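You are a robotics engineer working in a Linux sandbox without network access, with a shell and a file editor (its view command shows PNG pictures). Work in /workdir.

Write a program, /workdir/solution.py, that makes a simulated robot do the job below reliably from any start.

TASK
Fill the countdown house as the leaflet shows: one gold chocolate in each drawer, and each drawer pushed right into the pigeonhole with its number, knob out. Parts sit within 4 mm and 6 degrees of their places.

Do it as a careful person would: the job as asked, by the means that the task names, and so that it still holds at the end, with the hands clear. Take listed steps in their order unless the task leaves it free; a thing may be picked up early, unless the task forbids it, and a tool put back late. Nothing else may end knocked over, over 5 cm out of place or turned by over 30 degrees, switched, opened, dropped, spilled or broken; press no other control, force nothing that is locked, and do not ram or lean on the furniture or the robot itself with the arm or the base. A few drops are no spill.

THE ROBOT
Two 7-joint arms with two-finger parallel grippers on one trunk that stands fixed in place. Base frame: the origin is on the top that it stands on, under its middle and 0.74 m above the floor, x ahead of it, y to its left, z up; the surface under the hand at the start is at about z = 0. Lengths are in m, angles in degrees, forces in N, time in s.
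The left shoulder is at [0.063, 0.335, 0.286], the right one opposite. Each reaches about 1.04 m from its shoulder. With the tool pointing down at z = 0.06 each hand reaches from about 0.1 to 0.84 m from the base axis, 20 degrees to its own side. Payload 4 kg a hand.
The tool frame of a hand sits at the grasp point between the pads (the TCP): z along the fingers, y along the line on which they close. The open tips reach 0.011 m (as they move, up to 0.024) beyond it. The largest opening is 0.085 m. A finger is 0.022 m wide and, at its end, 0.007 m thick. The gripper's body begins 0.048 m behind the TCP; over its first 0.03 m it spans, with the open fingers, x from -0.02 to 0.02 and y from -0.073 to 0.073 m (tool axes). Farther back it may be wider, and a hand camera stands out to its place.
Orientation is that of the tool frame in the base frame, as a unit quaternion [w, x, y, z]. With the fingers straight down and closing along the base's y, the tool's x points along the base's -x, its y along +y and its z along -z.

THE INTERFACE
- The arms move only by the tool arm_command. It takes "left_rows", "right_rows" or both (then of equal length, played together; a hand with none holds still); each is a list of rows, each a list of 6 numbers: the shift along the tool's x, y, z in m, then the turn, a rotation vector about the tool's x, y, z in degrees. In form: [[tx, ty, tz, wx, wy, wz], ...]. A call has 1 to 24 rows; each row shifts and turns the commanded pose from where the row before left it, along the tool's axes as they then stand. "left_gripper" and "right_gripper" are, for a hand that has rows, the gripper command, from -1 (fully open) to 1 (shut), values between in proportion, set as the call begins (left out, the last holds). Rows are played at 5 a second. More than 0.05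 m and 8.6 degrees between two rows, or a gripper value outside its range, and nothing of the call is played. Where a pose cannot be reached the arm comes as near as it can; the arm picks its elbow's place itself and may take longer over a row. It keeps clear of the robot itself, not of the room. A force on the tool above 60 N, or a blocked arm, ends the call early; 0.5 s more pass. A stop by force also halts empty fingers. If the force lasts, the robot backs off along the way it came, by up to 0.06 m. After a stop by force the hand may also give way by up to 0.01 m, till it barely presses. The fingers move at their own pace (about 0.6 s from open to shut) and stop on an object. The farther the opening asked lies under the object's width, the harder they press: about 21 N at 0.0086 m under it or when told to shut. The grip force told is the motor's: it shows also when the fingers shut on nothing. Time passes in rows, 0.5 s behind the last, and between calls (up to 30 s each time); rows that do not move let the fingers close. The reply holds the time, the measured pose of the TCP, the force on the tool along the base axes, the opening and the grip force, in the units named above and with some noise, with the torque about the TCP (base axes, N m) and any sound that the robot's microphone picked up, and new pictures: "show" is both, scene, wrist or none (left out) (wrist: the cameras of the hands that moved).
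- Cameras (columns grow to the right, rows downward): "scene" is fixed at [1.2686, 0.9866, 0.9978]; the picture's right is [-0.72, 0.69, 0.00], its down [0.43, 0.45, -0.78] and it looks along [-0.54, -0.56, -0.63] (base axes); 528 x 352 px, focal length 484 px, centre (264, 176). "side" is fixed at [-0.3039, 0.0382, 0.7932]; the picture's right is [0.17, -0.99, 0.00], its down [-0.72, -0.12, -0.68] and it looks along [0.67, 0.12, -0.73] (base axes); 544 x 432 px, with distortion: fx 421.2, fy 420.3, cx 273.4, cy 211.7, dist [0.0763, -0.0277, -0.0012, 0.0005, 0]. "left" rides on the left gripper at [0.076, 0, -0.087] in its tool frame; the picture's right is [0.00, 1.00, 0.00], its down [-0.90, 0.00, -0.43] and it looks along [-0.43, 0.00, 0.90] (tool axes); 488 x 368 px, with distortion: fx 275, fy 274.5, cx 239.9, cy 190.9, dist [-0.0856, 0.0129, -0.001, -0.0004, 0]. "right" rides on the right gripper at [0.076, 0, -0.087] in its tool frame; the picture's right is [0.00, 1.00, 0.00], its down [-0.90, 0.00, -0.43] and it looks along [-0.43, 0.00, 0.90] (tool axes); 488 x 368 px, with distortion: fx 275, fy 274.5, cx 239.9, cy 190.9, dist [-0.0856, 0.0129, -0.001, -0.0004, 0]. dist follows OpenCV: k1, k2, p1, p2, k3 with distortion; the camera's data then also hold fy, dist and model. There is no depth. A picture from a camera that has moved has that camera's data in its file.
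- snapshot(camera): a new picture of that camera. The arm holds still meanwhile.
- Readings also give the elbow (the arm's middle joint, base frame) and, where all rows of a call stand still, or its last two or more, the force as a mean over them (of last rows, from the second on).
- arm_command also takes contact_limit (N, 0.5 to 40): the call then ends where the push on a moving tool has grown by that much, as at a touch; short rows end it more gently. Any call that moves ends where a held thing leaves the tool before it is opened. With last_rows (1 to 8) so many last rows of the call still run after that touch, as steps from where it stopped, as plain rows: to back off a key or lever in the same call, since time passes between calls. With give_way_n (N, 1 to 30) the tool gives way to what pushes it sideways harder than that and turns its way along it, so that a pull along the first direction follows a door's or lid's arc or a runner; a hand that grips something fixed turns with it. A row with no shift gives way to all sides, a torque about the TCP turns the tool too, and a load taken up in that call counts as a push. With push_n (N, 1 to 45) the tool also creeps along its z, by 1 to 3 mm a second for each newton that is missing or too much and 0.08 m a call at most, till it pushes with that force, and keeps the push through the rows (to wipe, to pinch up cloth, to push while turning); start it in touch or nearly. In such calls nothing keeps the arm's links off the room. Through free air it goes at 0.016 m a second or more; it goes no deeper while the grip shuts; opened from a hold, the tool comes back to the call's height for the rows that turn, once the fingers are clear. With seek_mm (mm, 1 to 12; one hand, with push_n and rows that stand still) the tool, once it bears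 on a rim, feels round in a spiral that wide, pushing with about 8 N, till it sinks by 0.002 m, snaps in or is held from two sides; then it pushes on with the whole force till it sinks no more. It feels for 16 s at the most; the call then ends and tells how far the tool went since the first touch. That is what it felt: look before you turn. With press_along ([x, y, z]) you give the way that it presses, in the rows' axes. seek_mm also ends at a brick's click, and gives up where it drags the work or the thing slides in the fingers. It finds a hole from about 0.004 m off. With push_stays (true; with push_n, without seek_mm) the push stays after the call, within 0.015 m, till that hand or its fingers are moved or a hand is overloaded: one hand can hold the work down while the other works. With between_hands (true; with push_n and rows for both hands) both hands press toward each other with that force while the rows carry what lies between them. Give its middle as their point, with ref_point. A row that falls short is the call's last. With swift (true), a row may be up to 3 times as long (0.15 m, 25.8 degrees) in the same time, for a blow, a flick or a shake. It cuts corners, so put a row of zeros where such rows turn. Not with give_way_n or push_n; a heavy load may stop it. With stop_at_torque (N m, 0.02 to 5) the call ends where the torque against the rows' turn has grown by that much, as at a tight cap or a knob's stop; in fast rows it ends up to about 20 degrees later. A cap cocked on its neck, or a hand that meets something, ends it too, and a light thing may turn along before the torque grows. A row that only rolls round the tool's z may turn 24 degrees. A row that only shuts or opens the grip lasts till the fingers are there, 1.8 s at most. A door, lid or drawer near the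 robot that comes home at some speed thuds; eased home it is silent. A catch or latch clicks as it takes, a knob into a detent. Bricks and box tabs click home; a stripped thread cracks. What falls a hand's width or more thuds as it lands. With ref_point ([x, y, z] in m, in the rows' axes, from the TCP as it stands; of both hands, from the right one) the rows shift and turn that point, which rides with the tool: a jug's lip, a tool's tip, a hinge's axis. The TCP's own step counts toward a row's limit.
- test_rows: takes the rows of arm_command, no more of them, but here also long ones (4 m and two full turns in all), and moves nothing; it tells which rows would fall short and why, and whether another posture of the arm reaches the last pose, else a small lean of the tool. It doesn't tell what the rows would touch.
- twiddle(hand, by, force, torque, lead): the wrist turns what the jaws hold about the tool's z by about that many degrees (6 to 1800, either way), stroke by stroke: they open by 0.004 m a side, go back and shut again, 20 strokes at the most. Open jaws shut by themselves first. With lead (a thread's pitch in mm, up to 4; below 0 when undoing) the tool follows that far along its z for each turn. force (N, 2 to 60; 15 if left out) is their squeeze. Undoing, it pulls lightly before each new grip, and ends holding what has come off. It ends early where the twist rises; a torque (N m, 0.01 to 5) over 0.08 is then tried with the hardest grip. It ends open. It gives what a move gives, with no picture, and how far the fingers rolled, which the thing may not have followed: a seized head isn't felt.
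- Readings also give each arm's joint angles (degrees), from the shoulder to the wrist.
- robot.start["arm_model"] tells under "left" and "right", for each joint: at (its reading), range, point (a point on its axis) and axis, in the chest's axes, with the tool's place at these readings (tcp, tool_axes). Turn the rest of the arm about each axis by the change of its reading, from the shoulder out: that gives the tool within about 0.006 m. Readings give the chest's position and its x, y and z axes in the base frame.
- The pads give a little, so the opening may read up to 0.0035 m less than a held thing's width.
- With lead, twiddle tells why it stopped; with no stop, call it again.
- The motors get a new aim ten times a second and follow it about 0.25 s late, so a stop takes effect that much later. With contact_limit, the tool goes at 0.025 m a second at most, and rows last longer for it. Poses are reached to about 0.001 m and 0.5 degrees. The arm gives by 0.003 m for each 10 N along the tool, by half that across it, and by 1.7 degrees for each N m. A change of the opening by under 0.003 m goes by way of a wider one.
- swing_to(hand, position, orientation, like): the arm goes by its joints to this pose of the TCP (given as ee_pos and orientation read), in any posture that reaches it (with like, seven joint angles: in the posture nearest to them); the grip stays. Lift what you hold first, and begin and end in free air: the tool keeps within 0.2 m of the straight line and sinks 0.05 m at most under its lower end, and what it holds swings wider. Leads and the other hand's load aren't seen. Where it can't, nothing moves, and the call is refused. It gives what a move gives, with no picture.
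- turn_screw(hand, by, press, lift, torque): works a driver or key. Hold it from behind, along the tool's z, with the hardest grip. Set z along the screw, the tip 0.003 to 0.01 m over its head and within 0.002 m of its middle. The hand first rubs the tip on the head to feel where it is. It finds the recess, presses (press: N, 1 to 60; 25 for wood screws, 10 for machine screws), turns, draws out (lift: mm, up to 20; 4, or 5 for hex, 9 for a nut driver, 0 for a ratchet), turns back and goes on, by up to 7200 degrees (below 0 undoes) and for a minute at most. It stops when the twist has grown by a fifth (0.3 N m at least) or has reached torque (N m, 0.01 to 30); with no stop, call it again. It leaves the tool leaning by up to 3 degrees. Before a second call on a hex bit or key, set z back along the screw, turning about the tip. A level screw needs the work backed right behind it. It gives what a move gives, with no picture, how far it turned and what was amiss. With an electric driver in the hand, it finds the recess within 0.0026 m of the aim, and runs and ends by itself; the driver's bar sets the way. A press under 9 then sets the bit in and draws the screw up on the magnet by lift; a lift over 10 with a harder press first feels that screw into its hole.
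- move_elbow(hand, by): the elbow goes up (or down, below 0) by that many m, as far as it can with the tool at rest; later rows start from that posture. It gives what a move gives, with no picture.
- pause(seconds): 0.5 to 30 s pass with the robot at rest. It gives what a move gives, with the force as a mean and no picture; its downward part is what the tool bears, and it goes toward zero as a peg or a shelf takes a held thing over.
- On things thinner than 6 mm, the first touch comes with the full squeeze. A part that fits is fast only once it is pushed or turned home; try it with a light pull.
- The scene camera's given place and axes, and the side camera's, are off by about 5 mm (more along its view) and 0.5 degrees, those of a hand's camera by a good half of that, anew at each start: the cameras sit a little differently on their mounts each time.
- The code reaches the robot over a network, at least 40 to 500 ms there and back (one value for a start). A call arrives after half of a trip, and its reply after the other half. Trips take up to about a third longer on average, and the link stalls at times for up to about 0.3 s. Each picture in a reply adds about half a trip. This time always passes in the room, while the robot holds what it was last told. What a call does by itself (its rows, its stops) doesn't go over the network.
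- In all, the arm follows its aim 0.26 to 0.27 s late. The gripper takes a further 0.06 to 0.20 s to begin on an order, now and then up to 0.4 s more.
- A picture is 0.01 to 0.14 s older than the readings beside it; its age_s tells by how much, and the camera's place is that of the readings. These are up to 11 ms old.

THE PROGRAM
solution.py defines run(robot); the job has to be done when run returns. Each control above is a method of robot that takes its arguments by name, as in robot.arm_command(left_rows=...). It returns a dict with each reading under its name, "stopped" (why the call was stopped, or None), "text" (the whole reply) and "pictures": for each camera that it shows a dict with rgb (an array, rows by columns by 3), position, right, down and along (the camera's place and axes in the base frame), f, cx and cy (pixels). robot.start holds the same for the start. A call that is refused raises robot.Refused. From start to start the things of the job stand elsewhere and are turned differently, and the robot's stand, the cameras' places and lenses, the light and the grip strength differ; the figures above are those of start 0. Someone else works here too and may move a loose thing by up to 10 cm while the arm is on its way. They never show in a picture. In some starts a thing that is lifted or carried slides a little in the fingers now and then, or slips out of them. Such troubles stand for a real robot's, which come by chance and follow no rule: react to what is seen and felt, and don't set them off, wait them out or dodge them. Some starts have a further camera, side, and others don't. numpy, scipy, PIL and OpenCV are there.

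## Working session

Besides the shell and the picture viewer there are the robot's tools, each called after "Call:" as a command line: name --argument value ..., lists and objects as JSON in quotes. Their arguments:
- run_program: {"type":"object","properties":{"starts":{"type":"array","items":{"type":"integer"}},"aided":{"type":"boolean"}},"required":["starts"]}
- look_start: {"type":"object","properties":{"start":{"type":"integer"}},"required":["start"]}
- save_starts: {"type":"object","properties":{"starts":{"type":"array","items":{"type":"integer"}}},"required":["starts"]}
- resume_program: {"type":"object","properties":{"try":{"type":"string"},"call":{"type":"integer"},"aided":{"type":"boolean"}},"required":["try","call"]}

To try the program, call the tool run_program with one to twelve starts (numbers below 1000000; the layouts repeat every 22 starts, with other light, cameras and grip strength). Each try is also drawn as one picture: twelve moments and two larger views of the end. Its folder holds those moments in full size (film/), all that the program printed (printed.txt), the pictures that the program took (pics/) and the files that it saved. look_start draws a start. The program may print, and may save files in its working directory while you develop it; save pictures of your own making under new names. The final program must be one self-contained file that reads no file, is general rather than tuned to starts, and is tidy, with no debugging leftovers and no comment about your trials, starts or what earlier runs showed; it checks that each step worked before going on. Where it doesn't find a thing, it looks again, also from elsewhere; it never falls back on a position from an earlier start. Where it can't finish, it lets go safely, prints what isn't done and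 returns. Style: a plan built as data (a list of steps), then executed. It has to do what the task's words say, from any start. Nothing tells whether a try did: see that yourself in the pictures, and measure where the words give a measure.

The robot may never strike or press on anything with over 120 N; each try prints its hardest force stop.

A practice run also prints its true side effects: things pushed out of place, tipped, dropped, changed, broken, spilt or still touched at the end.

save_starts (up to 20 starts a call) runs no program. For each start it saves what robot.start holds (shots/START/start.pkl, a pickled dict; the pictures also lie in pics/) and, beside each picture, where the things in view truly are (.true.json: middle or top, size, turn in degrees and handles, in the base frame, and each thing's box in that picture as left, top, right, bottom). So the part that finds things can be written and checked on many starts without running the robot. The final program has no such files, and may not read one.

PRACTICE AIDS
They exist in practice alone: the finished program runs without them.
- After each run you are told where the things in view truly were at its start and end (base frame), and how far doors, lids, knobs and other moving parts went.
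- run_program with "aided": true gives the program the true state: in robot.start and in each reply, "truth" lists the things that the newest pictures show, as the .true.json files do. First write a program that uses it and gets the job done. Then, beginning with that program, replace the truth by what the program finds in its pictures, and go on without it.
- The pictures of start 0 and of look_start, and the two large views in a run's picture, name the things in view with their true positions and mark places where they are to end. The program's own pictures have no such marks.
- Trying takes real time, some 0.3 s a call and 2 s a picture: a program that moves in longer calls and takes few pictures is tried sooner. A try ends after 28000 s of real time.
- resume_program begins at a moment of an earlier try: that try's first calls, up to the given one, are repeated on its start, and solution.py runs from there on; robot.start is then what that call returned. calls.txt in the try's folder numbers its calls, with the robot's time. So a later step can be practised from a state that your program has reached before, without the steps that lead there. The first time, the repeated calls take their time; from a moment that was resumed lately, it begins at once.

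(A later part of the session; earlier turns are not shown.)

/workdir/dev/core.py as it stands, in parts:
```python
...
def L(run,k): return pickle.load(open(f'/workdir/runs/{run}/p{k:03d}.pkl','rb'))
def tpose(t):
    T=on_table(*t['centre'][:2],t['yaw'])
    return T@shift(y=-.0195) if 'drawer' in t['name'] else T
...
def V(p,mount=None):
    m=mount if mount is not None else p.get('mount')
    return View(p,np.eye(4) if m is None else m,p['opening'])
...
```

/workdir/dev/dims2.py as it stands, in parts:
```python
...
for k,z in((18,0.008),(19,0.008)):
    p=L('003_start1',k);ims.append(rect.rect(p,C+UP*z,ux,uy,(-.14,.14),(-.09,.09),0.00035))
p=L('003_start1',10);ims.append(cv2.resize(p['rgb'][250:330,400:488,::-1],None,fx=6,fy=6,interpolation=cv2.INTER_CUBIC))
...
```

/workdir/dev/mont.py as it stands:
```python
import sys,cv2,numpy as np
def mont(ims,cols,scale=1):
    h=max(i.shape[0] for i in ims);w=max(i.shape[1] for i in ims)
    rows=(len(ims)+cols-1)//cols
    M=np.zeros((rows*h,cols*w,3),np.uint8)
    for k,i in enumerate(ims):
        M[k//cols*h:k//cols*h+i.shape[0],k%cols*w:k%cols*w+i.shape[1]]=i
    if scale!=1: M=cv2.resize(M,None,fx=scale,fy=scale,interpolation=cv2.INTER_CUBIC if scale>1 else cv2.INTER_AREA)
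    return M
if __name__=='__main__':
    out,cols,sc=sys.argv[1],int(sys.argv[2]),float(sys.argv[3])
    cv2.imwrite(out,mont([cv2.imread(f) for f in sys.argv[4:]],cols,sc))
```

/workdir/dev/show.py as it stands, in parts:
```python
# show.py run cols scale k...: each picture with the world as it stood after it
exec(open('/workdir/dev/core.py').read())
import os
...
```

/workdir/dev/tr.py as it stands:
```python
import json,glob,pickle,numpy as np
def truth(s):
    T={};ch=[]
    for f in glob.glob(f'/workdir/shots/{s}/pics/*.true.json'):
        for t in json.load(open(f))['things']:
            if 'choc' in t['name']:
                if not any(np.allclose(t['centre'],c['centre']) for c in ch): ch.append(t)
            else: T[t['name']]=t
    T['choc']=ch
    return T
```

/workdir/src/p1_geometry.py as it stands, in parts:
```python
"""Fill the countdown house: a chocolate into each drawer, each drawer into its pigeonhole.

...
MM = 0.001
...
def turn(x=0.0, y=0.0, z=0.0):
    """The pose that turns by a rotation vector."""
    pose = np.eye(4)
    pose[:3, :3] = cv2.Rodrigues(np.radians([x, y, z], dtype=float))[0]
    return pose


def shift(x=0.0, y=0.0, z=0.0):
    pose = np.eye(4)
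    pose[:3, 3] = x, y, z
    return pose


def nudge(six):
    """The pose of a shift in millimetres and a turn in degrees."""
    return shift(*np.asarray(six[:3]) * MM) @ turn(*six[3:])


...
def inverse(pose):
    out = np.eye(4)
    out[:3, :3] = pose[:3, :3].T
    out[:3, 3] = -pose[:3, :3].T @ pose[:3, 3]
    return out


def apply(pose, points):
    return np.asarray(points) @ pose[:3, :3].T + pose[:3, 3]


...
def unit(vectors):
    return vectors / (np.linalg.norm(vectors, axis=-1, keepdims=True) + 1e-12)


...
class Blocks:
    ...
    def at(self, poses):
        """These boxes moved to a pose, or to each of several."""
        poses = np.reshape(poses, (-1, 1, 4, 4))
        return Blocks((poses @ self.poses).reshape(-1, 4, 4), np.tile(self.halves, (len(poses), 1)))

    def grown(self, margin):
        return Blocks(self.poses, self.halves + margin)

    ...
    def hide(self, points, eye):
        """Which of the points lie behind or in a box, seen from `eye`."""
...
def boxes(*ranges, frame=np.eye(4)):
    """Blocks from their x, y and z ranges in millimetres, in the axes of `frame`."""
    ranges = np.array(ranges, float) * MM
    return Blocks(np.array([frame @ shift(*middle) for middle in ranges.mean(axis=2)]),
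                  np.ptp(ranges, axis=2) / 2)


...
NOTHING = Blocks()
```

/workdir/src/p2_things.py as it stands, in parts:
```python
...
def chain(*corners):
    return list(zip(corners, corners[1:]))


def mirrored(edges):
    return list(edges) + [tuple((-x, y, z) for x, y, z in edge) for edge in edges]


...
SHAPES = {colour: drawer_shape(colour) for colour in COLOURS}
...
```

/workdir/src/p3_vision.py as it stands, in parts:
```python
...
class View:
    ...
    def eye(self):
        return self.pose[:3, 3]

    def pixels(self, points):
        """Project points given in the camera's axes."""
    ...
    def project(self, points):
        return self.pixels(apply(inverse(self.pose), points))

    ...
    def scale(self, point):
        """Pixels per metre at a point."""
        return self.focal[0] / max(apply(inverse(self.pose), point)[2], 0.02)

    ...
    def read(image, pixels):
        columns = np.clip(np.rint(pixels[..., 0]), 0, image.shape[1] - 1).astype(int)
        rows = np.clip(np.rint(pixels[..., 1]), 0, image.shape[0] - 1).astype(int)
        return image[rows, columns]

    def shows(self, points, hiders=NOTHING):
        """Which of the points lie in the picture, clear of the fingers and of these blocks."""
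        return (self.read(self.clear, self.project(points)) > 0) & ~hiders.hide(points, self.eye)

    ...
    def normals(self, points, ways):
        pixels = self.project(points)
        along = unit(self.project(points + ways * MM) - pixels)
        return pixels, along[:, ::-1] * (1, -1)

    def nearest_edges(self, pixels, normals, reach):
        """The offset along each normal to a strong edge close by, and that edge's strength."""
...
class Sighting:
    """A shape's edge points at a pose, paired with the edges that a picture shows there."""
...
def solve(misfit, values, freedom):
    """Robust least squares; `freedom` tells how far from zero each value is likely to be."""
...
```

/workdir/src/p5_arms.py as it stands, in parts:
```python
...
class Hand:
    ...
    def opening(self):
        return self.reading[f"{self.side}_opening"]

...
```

View /workdir/dev/a.png

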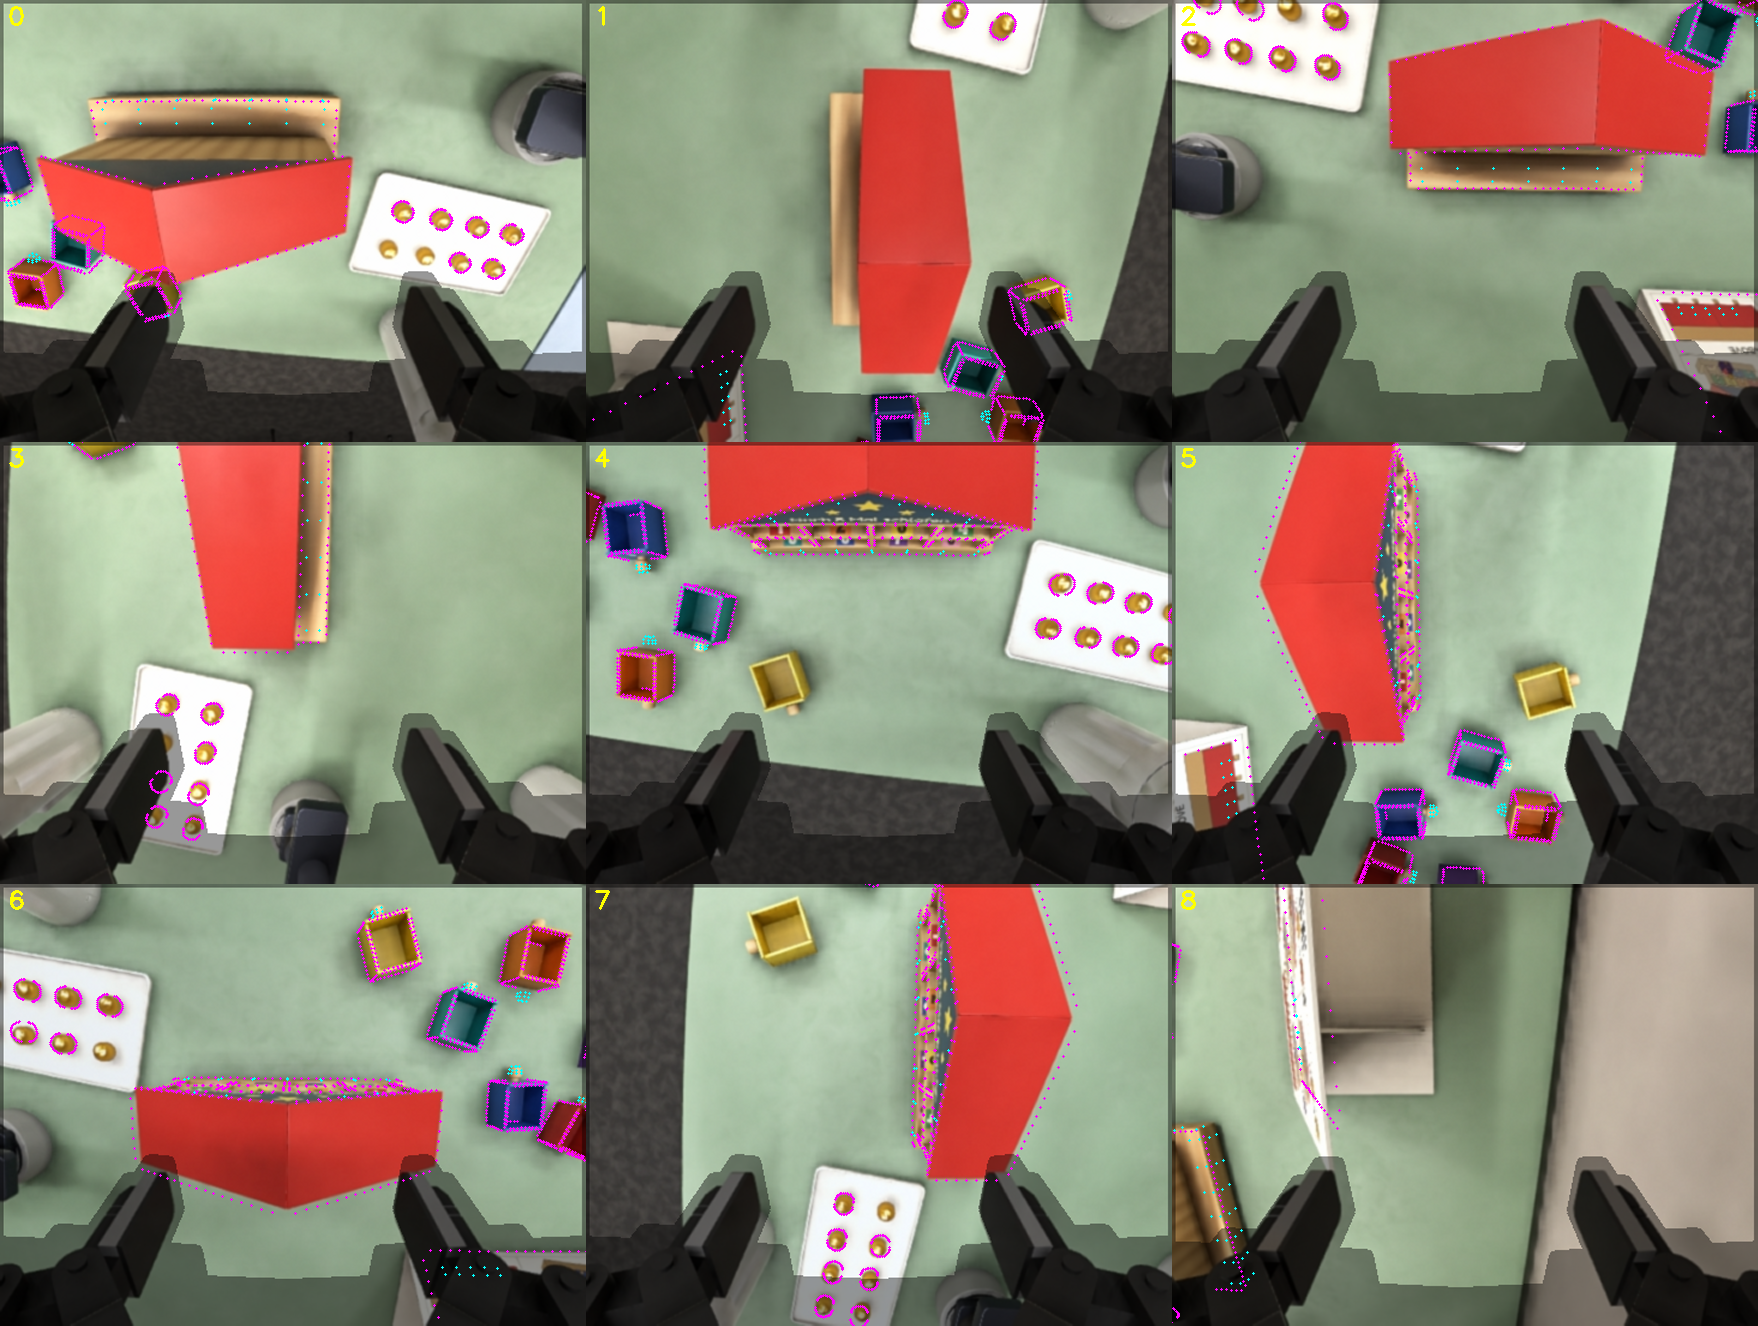

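```bash
cd /workdir/dev && cat > dims.py <<'E'
exec(open('/workdir/dev/core.py').read())
from scipy.optimize import least_squares
HD=dict(yf=-50.5,pitch=58,wall=5,z0=35,z1=80,z2=85,z3=130,z4=135,ys=-50.5,yp=-52,xp=133,ypb=53,yr=-53.5,zt=218,zb=212,sl=0.63,xr=133,yg=-50.5,ly0=-47,ly1=-27,lw=10,yb=14,xw=118.5,yw=12)
DD=dict(wf=25,hf=42,tf=3,wb=25,hb=38,ln=57,t=3,tb=3,zf=3,z0=0)
def house(d):
    g=type('o',(),d);E=[];B=[]
    for i in range(5):
        x=(i-2)*g.pitch;B.append(((x-g.wall/2,x+g.wall/2),(g.yf,g.yw),(g.z0,g.z3)))
        for sx in(-1,1):
            for a,b in((g.z0+3,g.z1-1),(g.z2+3,g.z3-1)): E.append(((x+sx*g.wall/2,g.yf,a),(x+sx*g.wall/2,g.yf,b)))
    for i in range(4):
        x=(i-1.5)*g.pitch
        for y,z in((g.ys,g.z1),(g.ys,g.z2),(g.yf,g.z3),(g.yg,g.z4)): E.append(((x-25,y,z),(x+25,y,z)))
        for z in(g.z0,g.z2): E+=chain((x-g.lw,g.ly0,z),(x+g.lw,g.ly0,z),(x+g.lw,g.ly1,z),(x-g.lw,g.ly1,z),(x-g.lw,g.ly0,z))
    B+=[((-118,118),(g.ys,g.yw),(g.z1,g.z2)),((-118,118),(g.yf,g.yw),(g.z3,g.z4)),((-g.xp,g.xp),(g.yp,g.ypb),(0,g.z0)),((-118,118),(g.yw-4,g.yw),(g.z0,g.z4)),((-40,40),(g.yf,g.yw),(134,185)),((-80,80),(g.yf,g.yw),(134,160))]
    ze=g.zt-g.xr*g.sl
    E+=mirrored([((0,g.yp,0),(g.xp,g.yp,0)),((0,g.yp,g.z0),(g.xp,g.yp,g.z0)),((g.xp,g.yp,0),(g.xp,g.yp,g.z0)),((g.xp,g.yp,g.z0),(g.xp,g.ypb,g.z0)),((g.xp,g.ypb,g.z0),(0,g.ypb,g.z0)),((g.xp,g.yp,0),(g.xp,g.ypb,0)),
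       ((2,g.yr,g.zt-2*g.sl),(130,g.yr,g.zt-130*g.sl)),((2,g.yr,g.zb-2*g.sl),(130,g.yr,g.zb-130*g.sl)),((2,g.yb,g.zt-2*g.sl),(130,g.yb,g.zt-130*g.sl)),((g.xr,g.yr,ze),(g.xr,g.yb,ze)),((g.xw,g.yw,40),(g.xw,g.yw,125))])
    B=boxes(*B)
    for sx in(-1,1): B+=boxes(((0,sx*g.xr*np.hypot(1,g.sl)),(g.yr,g.yb),(-5,0)),frame=shift(z=g.zt*MM)@turn(y=sx*np.degrees(np.arctan(g.sl))))
    return B,E
def drawer(d):
    g=type('o',(),d)
    B=boxes(((-g.wf,g.wf),(0,g.tf),(0,g.hf)),((-g.wb,g.wb),(g.ln-g.tb,g.ln),(0,g.hb)),((-g.wb,g.wb),(0,g.ln),(0,g.zf)),((-8,8),(-19,0),(7,23)),*[((s*g.wb,s*(g.wb-g.t)),(0,g.ln),(0,g.hb)) for s in(-1,1)])
    wi=g.wb-g.t;li=g.ln-g.tb
    E=[((-g.wf,0,g.hf),(g.wf,0,g.hf)),((-wi,g.tf,g.hf),(wi,g.tf,g.hf)),((-g.wf,0,0),(g.wf,0,0)),((-g.wb,g.ln,g.hb),(g.wb,g.ln,g.hb)),((-wi,li,g.hb),(wi,li,g.hb)),((-wi,li,g.zf),(wi,li,g.zf)),((-g.wb,g.ln,0),(g.wb,g.ln,0))]
    E+=mirrored([((g.wf,0,0),(g.wf,0,g.hf)),((g.wb,g.tf+2,g.hb),(g.wb,g.ln,g.hb)),((wi,g.tf+2,g.hb),(wi,li,g.hb)),((g.wb,g.ln,0),(g.wb,g.ln,g.hb)),((g.wb,g.tf,0),(g.wb,g.ln,0))])
    return B,E
def pts(E):
    E=np.array(E,float)*MM;t=np.linspace(0.1,0.9,9)[None,:,None]
    return (E[:,:1]*(1-t)+E[:,1:]*t).reshape(-1,3),np.repeat(unit(E[:,1]-E[:,0]),9,0)
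sets=[('003_start1',1,(0,3,4,7,8,9,10,11,12,13,14,15)),('006_start1',1,range(11)),('006_start16',16,range(11))]
obs=[];mounts={};things={}
for run,s,ks in sets:
    T=truth(s);TP={n.split()[0].replace('countdown','house'):tpose(t) for n,t in T.items() if n!='choc'}
    for k in ks:
        p=L(run,k);p['opening']=p['last'][p['cam']+'_opening'];mi=mounts.setdefault((s,p['cam']),len(mounts));v=V(p,np.eye(4))
        for n,P in TP.items():
            hid=sum((SHAPES[m].blocks.at(Q) for m,Q in TP.items() if m!=n),NOTHING).grown(0.003)
            if Sighting(v,SHAPES[n],P,1.5,hid).share>0.3 and v.scale(P[:3,3])>550:
                obs.append((v,mi,things.setdefault((s,n),len(things)),P,n=='house',hid,run,k))
nm,nt,nh=len(mounts),len(things),len(HD);print(mounts,nt,len(obs))
x0=np.r_[np.zeros(6*nm+3*nt),list(HD.values()),list(DD.values())];o=6*nm+3*nt
sig=np.r_[[4,4,4,.5,.5,.5]*nm,[.35,.35,.35]*nt,np.full(len(HD)+len(DD),5.)]
def models(x): return drawer(dict(zip(DD,x[o+nh:]))),house(dict(zip(HD,x[o:o+nh])))
def place(x,ob):
    a=x[6*nm+3*ob[2]:][:3];return ob[3]@nudge([a[0],a[1],0,0,0,a[2]]),ob[0].given@nudge(x[6*ob[1]:][:6])
x=x0.copy()
for reach in(7,5,4,3,2,2,1.5,1.5):
    M=[];mod=models(x)
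    for ob in obs:
        v=ob[0];T,v.pose=place(x,ob);B,E=mod[ob[4]];P,W=pts(E)
        ok=~B.hide(P,apply(inverse(T),v.eye))&v.shows(apply(T,P),ob[5]);px,n=v.normals(apply(T,P),W@T[:3,:3].T);off,b=v.nearest_edges(px,n,reach);ok&=b>5
        M.append((ok,(px+n*off[:,None])[ok],n[ok],np.minimum(b[ok],25)/25))
    def res(y):
        PP=[pts(m[1])[0] for m in models(y)];out=[]
        for ob,(ok,m,n,w) in zip(obs,M):
            T,C=place(y,ob);out.append(((ob[0].pixels(apply(inverse(C)@T,PP[ob[4]][ok]))-m)*n).sum(1)*w)
        return np.concatenate(out)
    e=res(x);J=np.array([(res(x+d)-e)/1e-3 for d in np.eye(len(x))*1e-3]).T;d=0*x
    for wd in(3,1.5,.8,.5,.5):
        Wt=J.T/(1+((e+J@d)/wd)**2);d=-np.linalg.solve(Wt@J+np.diag(1/sig**2),Wt@e+(x-x0)/sig**2)
    x=x+d;print(reach,np.median(abs(res(x))),len(e))
print(x[:6*nm].reshape(-1,6));print('pos dev',x[6*nm:o].reshape(-1,3).std(0),x[6*nm:o].reshape(-1,3).mean(0));print({k:round(float(v),2) for k,v in zip(list(HD)+list(DD),x[o:])})
pickle.dump({k:nudge(x[6*i:6*i+6]) for k,i in mounts.items()},open('mounts.pkl','wb'))
ims=[]
for run,k in(('003_start1',8),('003_start1',13),('003_start1',14),('006_start16',0)):
    im=None
    for ob,m in zip(obs,M):
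        if ob[6:]==(run,k):
            v=ob[0];T,v.pose=place(x,ob)
            if im is None: im=cv2.resize(v.image.astype(np.uint8)[...,::-1],None,fx=2.4,fy=2.4,interpolation=cv2.INTER_CUBIC)
            for u in v.project(apply(T,pts(models(x)[ob[4]][1])[0]))[m[0]]: cv2.circle(im,tuple(((u+.5)*2.4-.5).round().astype(int)),1,(255,0,255),-1)
    ims.append(im[:640,130:1030])
cv2.imwrite('/workdir/dev/a.png',mont(ims,2))
E
time python3 dims.py
```

```text
{(1, 'left'): 0, (1, 'right'): 1, (16, 'right'): 2, (16, 'left'): 3} 18 113
7 0.7759650581319211 20735
5 0.6130545180162633 20561
4 0.5260147756509425 20477
3 0.45656315220100535 20469
2 0.3914974781025603 20410
2 0.38279728439436234 20047
1.5 0.3529923239244389 19785
1.5 0.3476626610471502 19807
[[-0.64 -0.35  0.79 -0.06  0.22 -0.3 ]
 [ 2.45  0.98  2.85 -0.12  0.02  0.02]
 [ 0.79 -1.01  3.34 -0.42  0.15  0.05]
 [ 2.3  -3.62 -3.49 -0.29 -0.13 -0.15]]
pos dev [0.47 0.5  0.22] [-0.24  0.11  0.15]
{'yf': -50.42, 'pitch': 58.13, 'wall': 5.8, 'z0': 0.0, 'z1': 80.4, 'z2': 85.1, 'z3': 129.74, 'z4': 135.56, 'ys': -51.36, 'yp': -50.48, 'xp': 133.08, 'ypb': 53.33, 'yr': -53.96, 'zt': 217.29, 'zb': 211.37, 'sl': 0.63, 'xr': 131.19, 'yg': -50.0, 'ly0': -48.45, 'ly1': -30.08, 'lw': 9.9, 'yb': 14.29, 'xw': 120.52, 'yw': 12.44, 'wf': 24.66, 'hf': 41.56, 'tf': 2.72, 'wb': 24.02, 'hb': 35.2, 'ln': 56.44, 't': 0.24, 'tb': 0.57, 'zf': 1.91}
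real	0m14.311s
user	0m15.020s
sys	0m0.372s
```

View /workdir/dev/a.png

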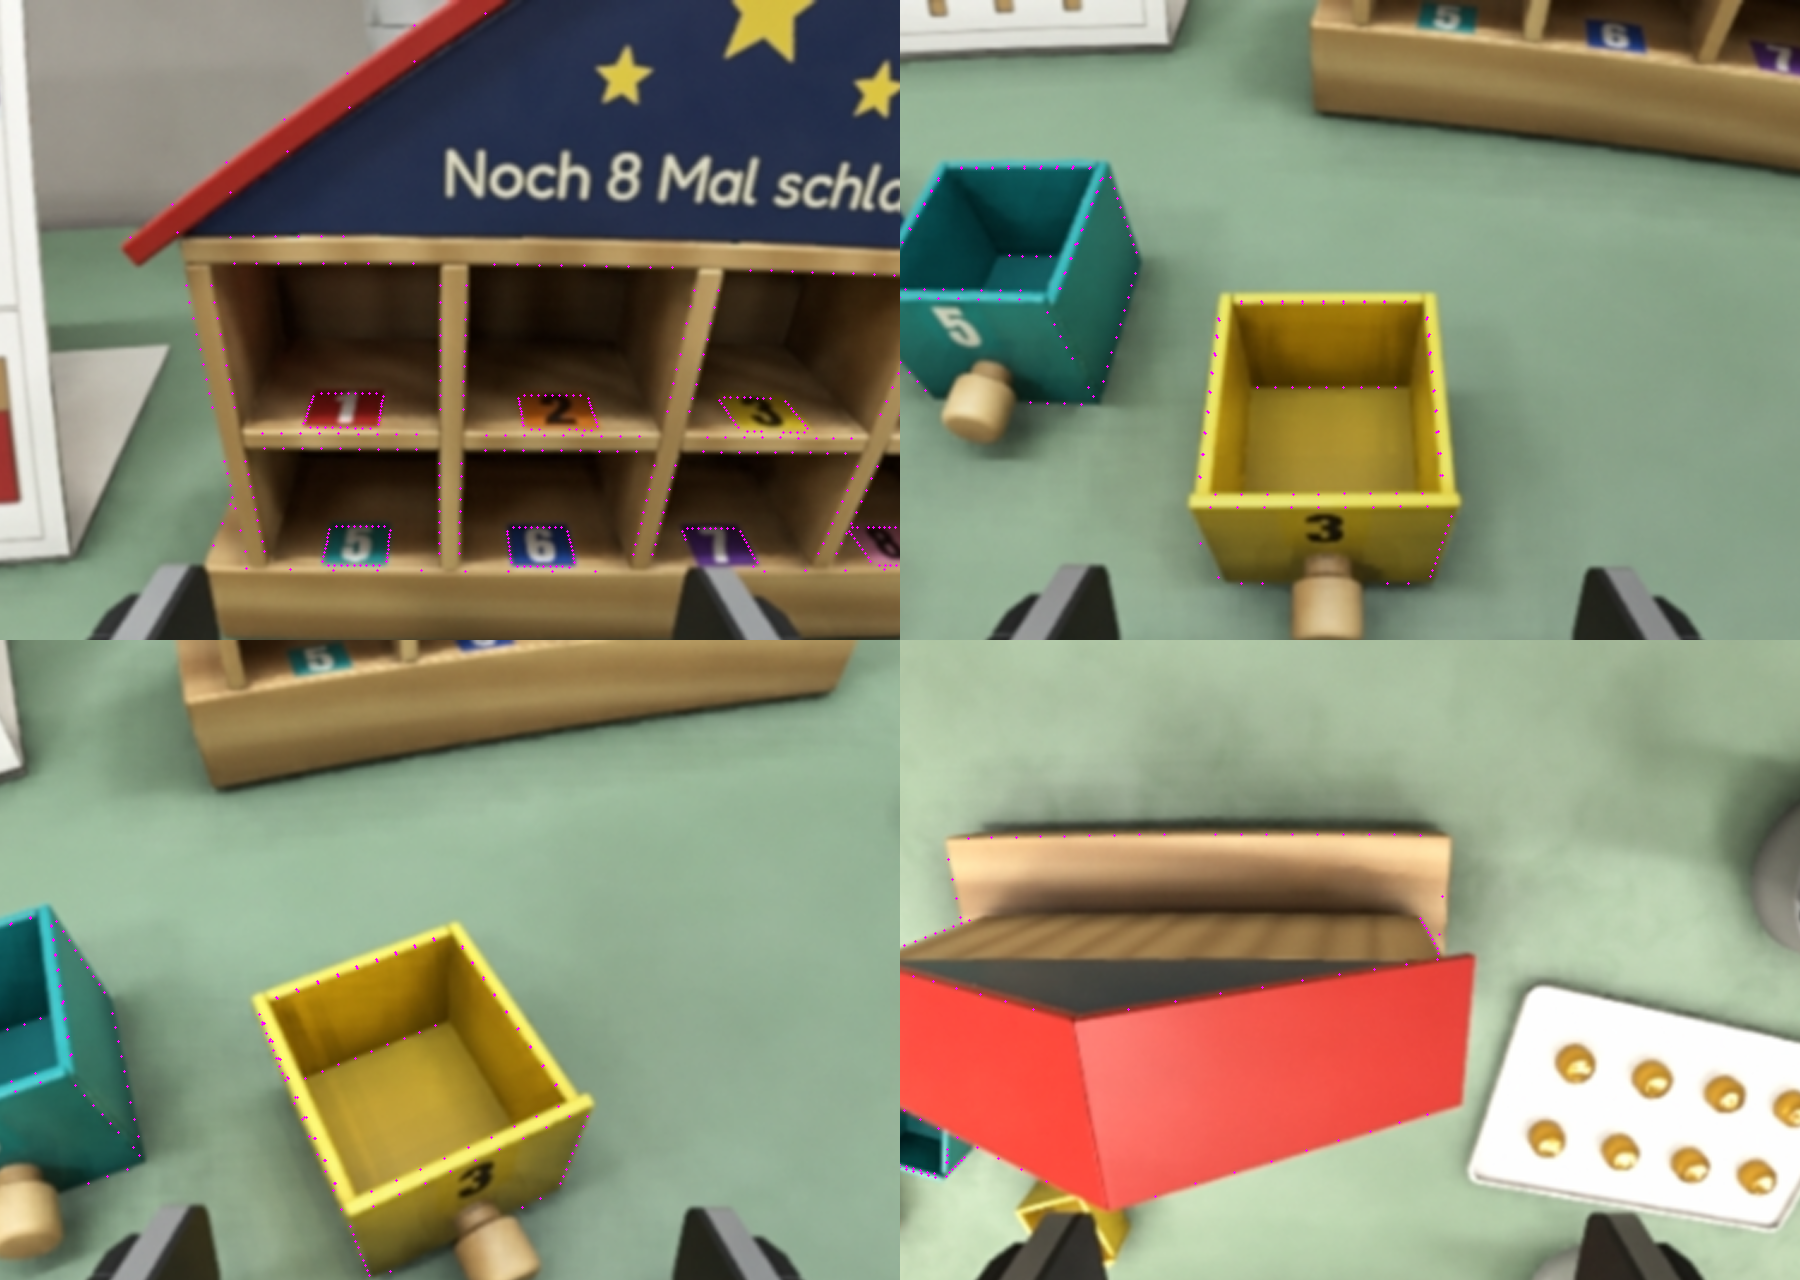

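```bash
cd /workdir/dev && python3 - <<'E'
s=open('dims.py').read()
s=s.replace("zf=3,z0=0)","zf=3)").replace("for reach in(7,5,4,3,2,2,1.5,1.5):\n","for it,reach in enumerate((7,5,4,3,2,2,1.5,1.5,1.5,1.5,1.5)):\n    sig[o:]=0.001 if it<5 else 5\n")
s=s.replace("wb=25,hb=38,ln=57,t=3,tb=3","wb=24.5,hb=39,ln=56.5,t=2.5,tb=2.5").replace("xp=133,ypb=53","xp=133,ypb=53.3").replace("xr=133","xr=131.3").replace("yp=-52","yp=-50.5").replace("ly0=-47,ly1=-27","ly0=-48.5,ly1=-30").replace("xw=118.5","xw=119")
s=s.replace("np.minimum(b[ok],25)/25))","np.minimum(b[ok],25)/25*(1 if ob[4] or v.scale(T[:3,3])>1000 else 0.3)))")
open('dims.py','w').write(s)
E
time python3 dims.py
```

```text
{(1, 'left'): 0, (1, 'right'): 1, (16, 'right'): 2, (16, 'left'): 3} 18 113
7 0.5635668750920593 21086
5 0.4482696470768227 20968
4 0.3927376284454812 20968
3 0.3344421350942453 20933
2 0.2742945426147029 20749
2 0.24332332901027579 20723
1.5 0.22206076313073778 20363
1.5 0.2209224566678311 19823
1.5 0.22259923100141563 19792
1.5 0.222692515803663 19731
1.5 0.2222719548052307 19715
[[-0.84  0.49  1.73  0.07  0.23 -0.26]
 [ 2.34  1.01  2.13 -0.05  0.01  0.11]
 [ 1.04 -1.44  4.11 -0.44  0.11  0.04]
 [ 2.32 -4.21 -2.19 -0.35 -0.14 -0.08]]
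pos dev [0.31 0.28 0.16] [-0.13  0.12  0.07]
{'yf': -50.44, 'pitch': 58.05, 'wall': 5.78, 'z0': 34.52, 'z1': 79.72, 'z2': 84.42, 'z3': 128.93, 'z4': 134.75, 'ys': -51.34, 'yp': -51.14, 'xp': 132.54, 'ypb': 53.35, 'yr': -53.88, 'zt': 216.36, 'zb': 210.38, 'sl': 0.63, 'xr': 131.16, 'yg': -50.05, 'ly0': -48.53, 'ly1': -30.01, 'lw': 9.9, 'yb': 14.36, 'xw': 120.54, 'yw': 12.36, 'wf': 24.68, 'hf': 39.8, 'tf': 2.75, 'wb': 24.86, 'hb': 36.01, 'ln': 56.92, 't': 2.65, 'tb': 2.8, 'zf': 2.92}
real	0m18.062s
user	0m19.660s
sys	0m0.233s
```

View /workdir/dev/a.png

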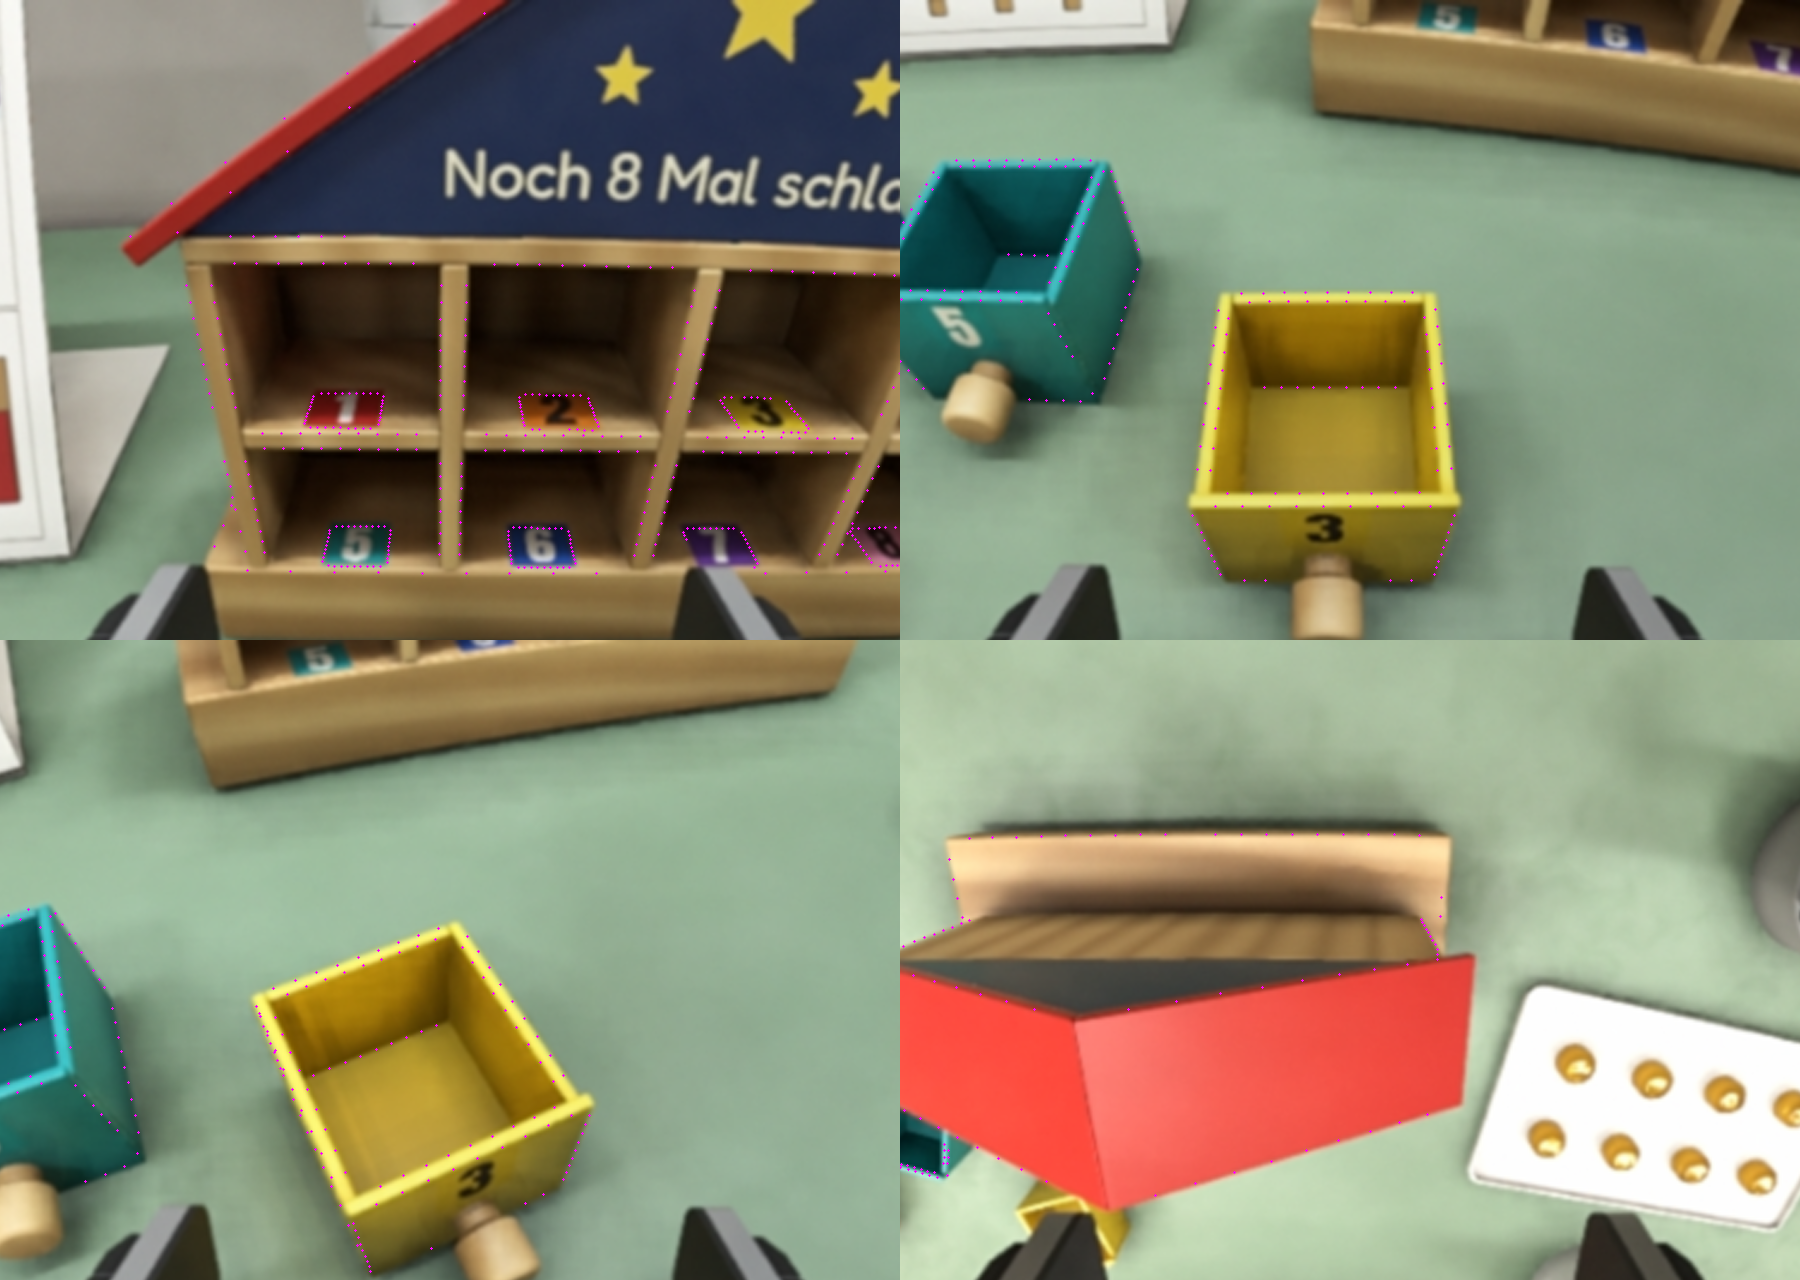

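```bash
cd /workdir/dev && python3 - <<'E'
s=open('dims.py').read()
s=s.replace("x0=np.r_[np.zeros(6*nm+3*nt),","x0=np.r_[np.zeros(10*nm+3*nt),").replace("o=6*nm+3*nt","o=10*nm+3*nt")
s=s.replace("sig=np.r_[[4,4,4,.5,.5,.5]*nm,","sig=np.r_[([4,4,4,.5,.5,.5]+eval(sys.argv[1]))*nm,")
s=s.replace("a=x[6*nm+3*ob[2]:][:3];return ob[3]@nudge([a[0],a[1],0,0,0,a[2]]),ob[0].given@nudge(x[6*ob[1]:][:6])",
"""a=x[10*nm+3*ob[2]:][:3];m=x[10*ob[1]:][:10];v=ob[0]
    if not hasattr(v,'f0'): v.f0,v.c0=v.focal.copy(),v.centre.copy()
    v.focal=v.f0*(1+m[7]/100);v.centre=v.c0+m[8:10]
    return ob[3]@nudge([a[0],a[1],m[6],0,0,a[2]]),v.given@nudge(m[:6])""")
s=s.replace("x[:6*nm].reshape(-1,6)","x[:10*nm].reshape(-1,10)").replace("x[6*nm:o]","x[10*nm:o]").replace("nudge(x[6*i:6*i+6])","nudge(x[10*i:10*i+6])").replace("x=x+d;print(reach,np.median(abs(res(x))),len(e))","x=x+d").replace("print(x[:10*nm]","print(np.median(abs(res(x))));print(x[:10*nm]")
open('dims.py','w').write(s)
E
(python3 dims.py "[3,1e-4,1e-4,1e-4]" > o1.txt &  python3 dims.py "[3,1,2,2]" > o2.txt; wait; cat o1.txt o2.txt)
```

```text
{(1, 'left'): 0, (1, 'right'): 1, (16, 'right'): 2, (16, 'left'): 3} 18 113
0.218977131284248
[[-0.81  0.66  1.83  0.09  0.22 -0.27 -0.95  0.   -0.   -0.  ]
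 [ 2.29  0.96  3.71 -0.    0.01  0.1  -2.44  0.    0.    0.  ]
 [ 1.01 -0.53  0.4  -0.47  0.13 -0.02  3.06  0.    0.    0.  ]
 [ 2.31 -4.63  2.21 -0.29 -0.14 -0.07 -5.11  0.    0.   -0.  ]]
pos dev [0.3  0.28 0.16] [-0.15  0.12  0.07]
{'yf': -50.43, 'pitch': 58.05, 'wall': 5.78, 'z0': 35.33, 'z1': 80.52, 'z2': 85.21, 'z3': 129.72, 'z4': 135.56, 'ys': -51.33, 'yp': -50.82, 'xp': 132.83, 'ypb': 53.56, 'yr': -53.74, 'zt': 217.06, 'zb': 211.17, 'sl': 0.63, 'xr': 131.23, 'yg': -50.07, 'ly0': -48.49, 'ly1': -29.89, 'lw': 9.9, 'yb': 14.45, 'xw': 120.74, 'yw': 12.66, 'wf': 24.68, 'hf': 40.6, 'tf': 2.74, 'wb': 24.84, 'hb': 36.82, 'ln': 56.91, 't': 2.64, 'tb': 2.8, 'zf': 3.76}
{(1, 'left'): 0, (1, 'right'): 1, (16, 'right'): 2, (16, 'left'): 3} 18 113
0.213228154453683
[[-0.81  0.52  1.68  0.29  0.1  -0.28 -1.03  0.11 -0.62 -1.07]
 [ 2.81  1.64  0.49 -0.11 -0.    0.09 -4.9   1.85  0.31  1.56]
 [ 1.04 -0.25 -0.63 -0.51  0.12  0.01  3.09  0.28  0.02  0.38]
 [ 2.3  -4.56  1.58 -0.13 -0.12 -0.06 -5.35  0.28  0.13 -0.69]]
pos dev [0.29 0.28 0.17] [-0.14  0.13  0.08]
{'yf': -50.47, 'pitch': 58.04, 'wall': 5.78, 'z0': 35.42, 'z1': 80.65, 'z2': 85.33, 'z3': 129.9, 'z4': 135.73, 'ys': -51.34, 'yp': -50.8, 'xp': 132.89, 'ypb': 53.58, 'yr': -53.68, 'zt': 217.37, 'zb': 211.46, 'sl': 0.63, 'xr': 131.31, 'yg': -50.06, 'ly0': -48.49, 'ly1': -29.9, 'lw': 9.9, 'yb': 14.58, 'xw': 120.64, 'yw': 12.76, 'wf': 24.69, 'hf': 40.72, 'tf': 2.76, 'wb': 24.9, 'hb': 36.99, 'ln': 56.93, 't': 2.73, 'tb': 2.82, 'zf': 3.85}
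```

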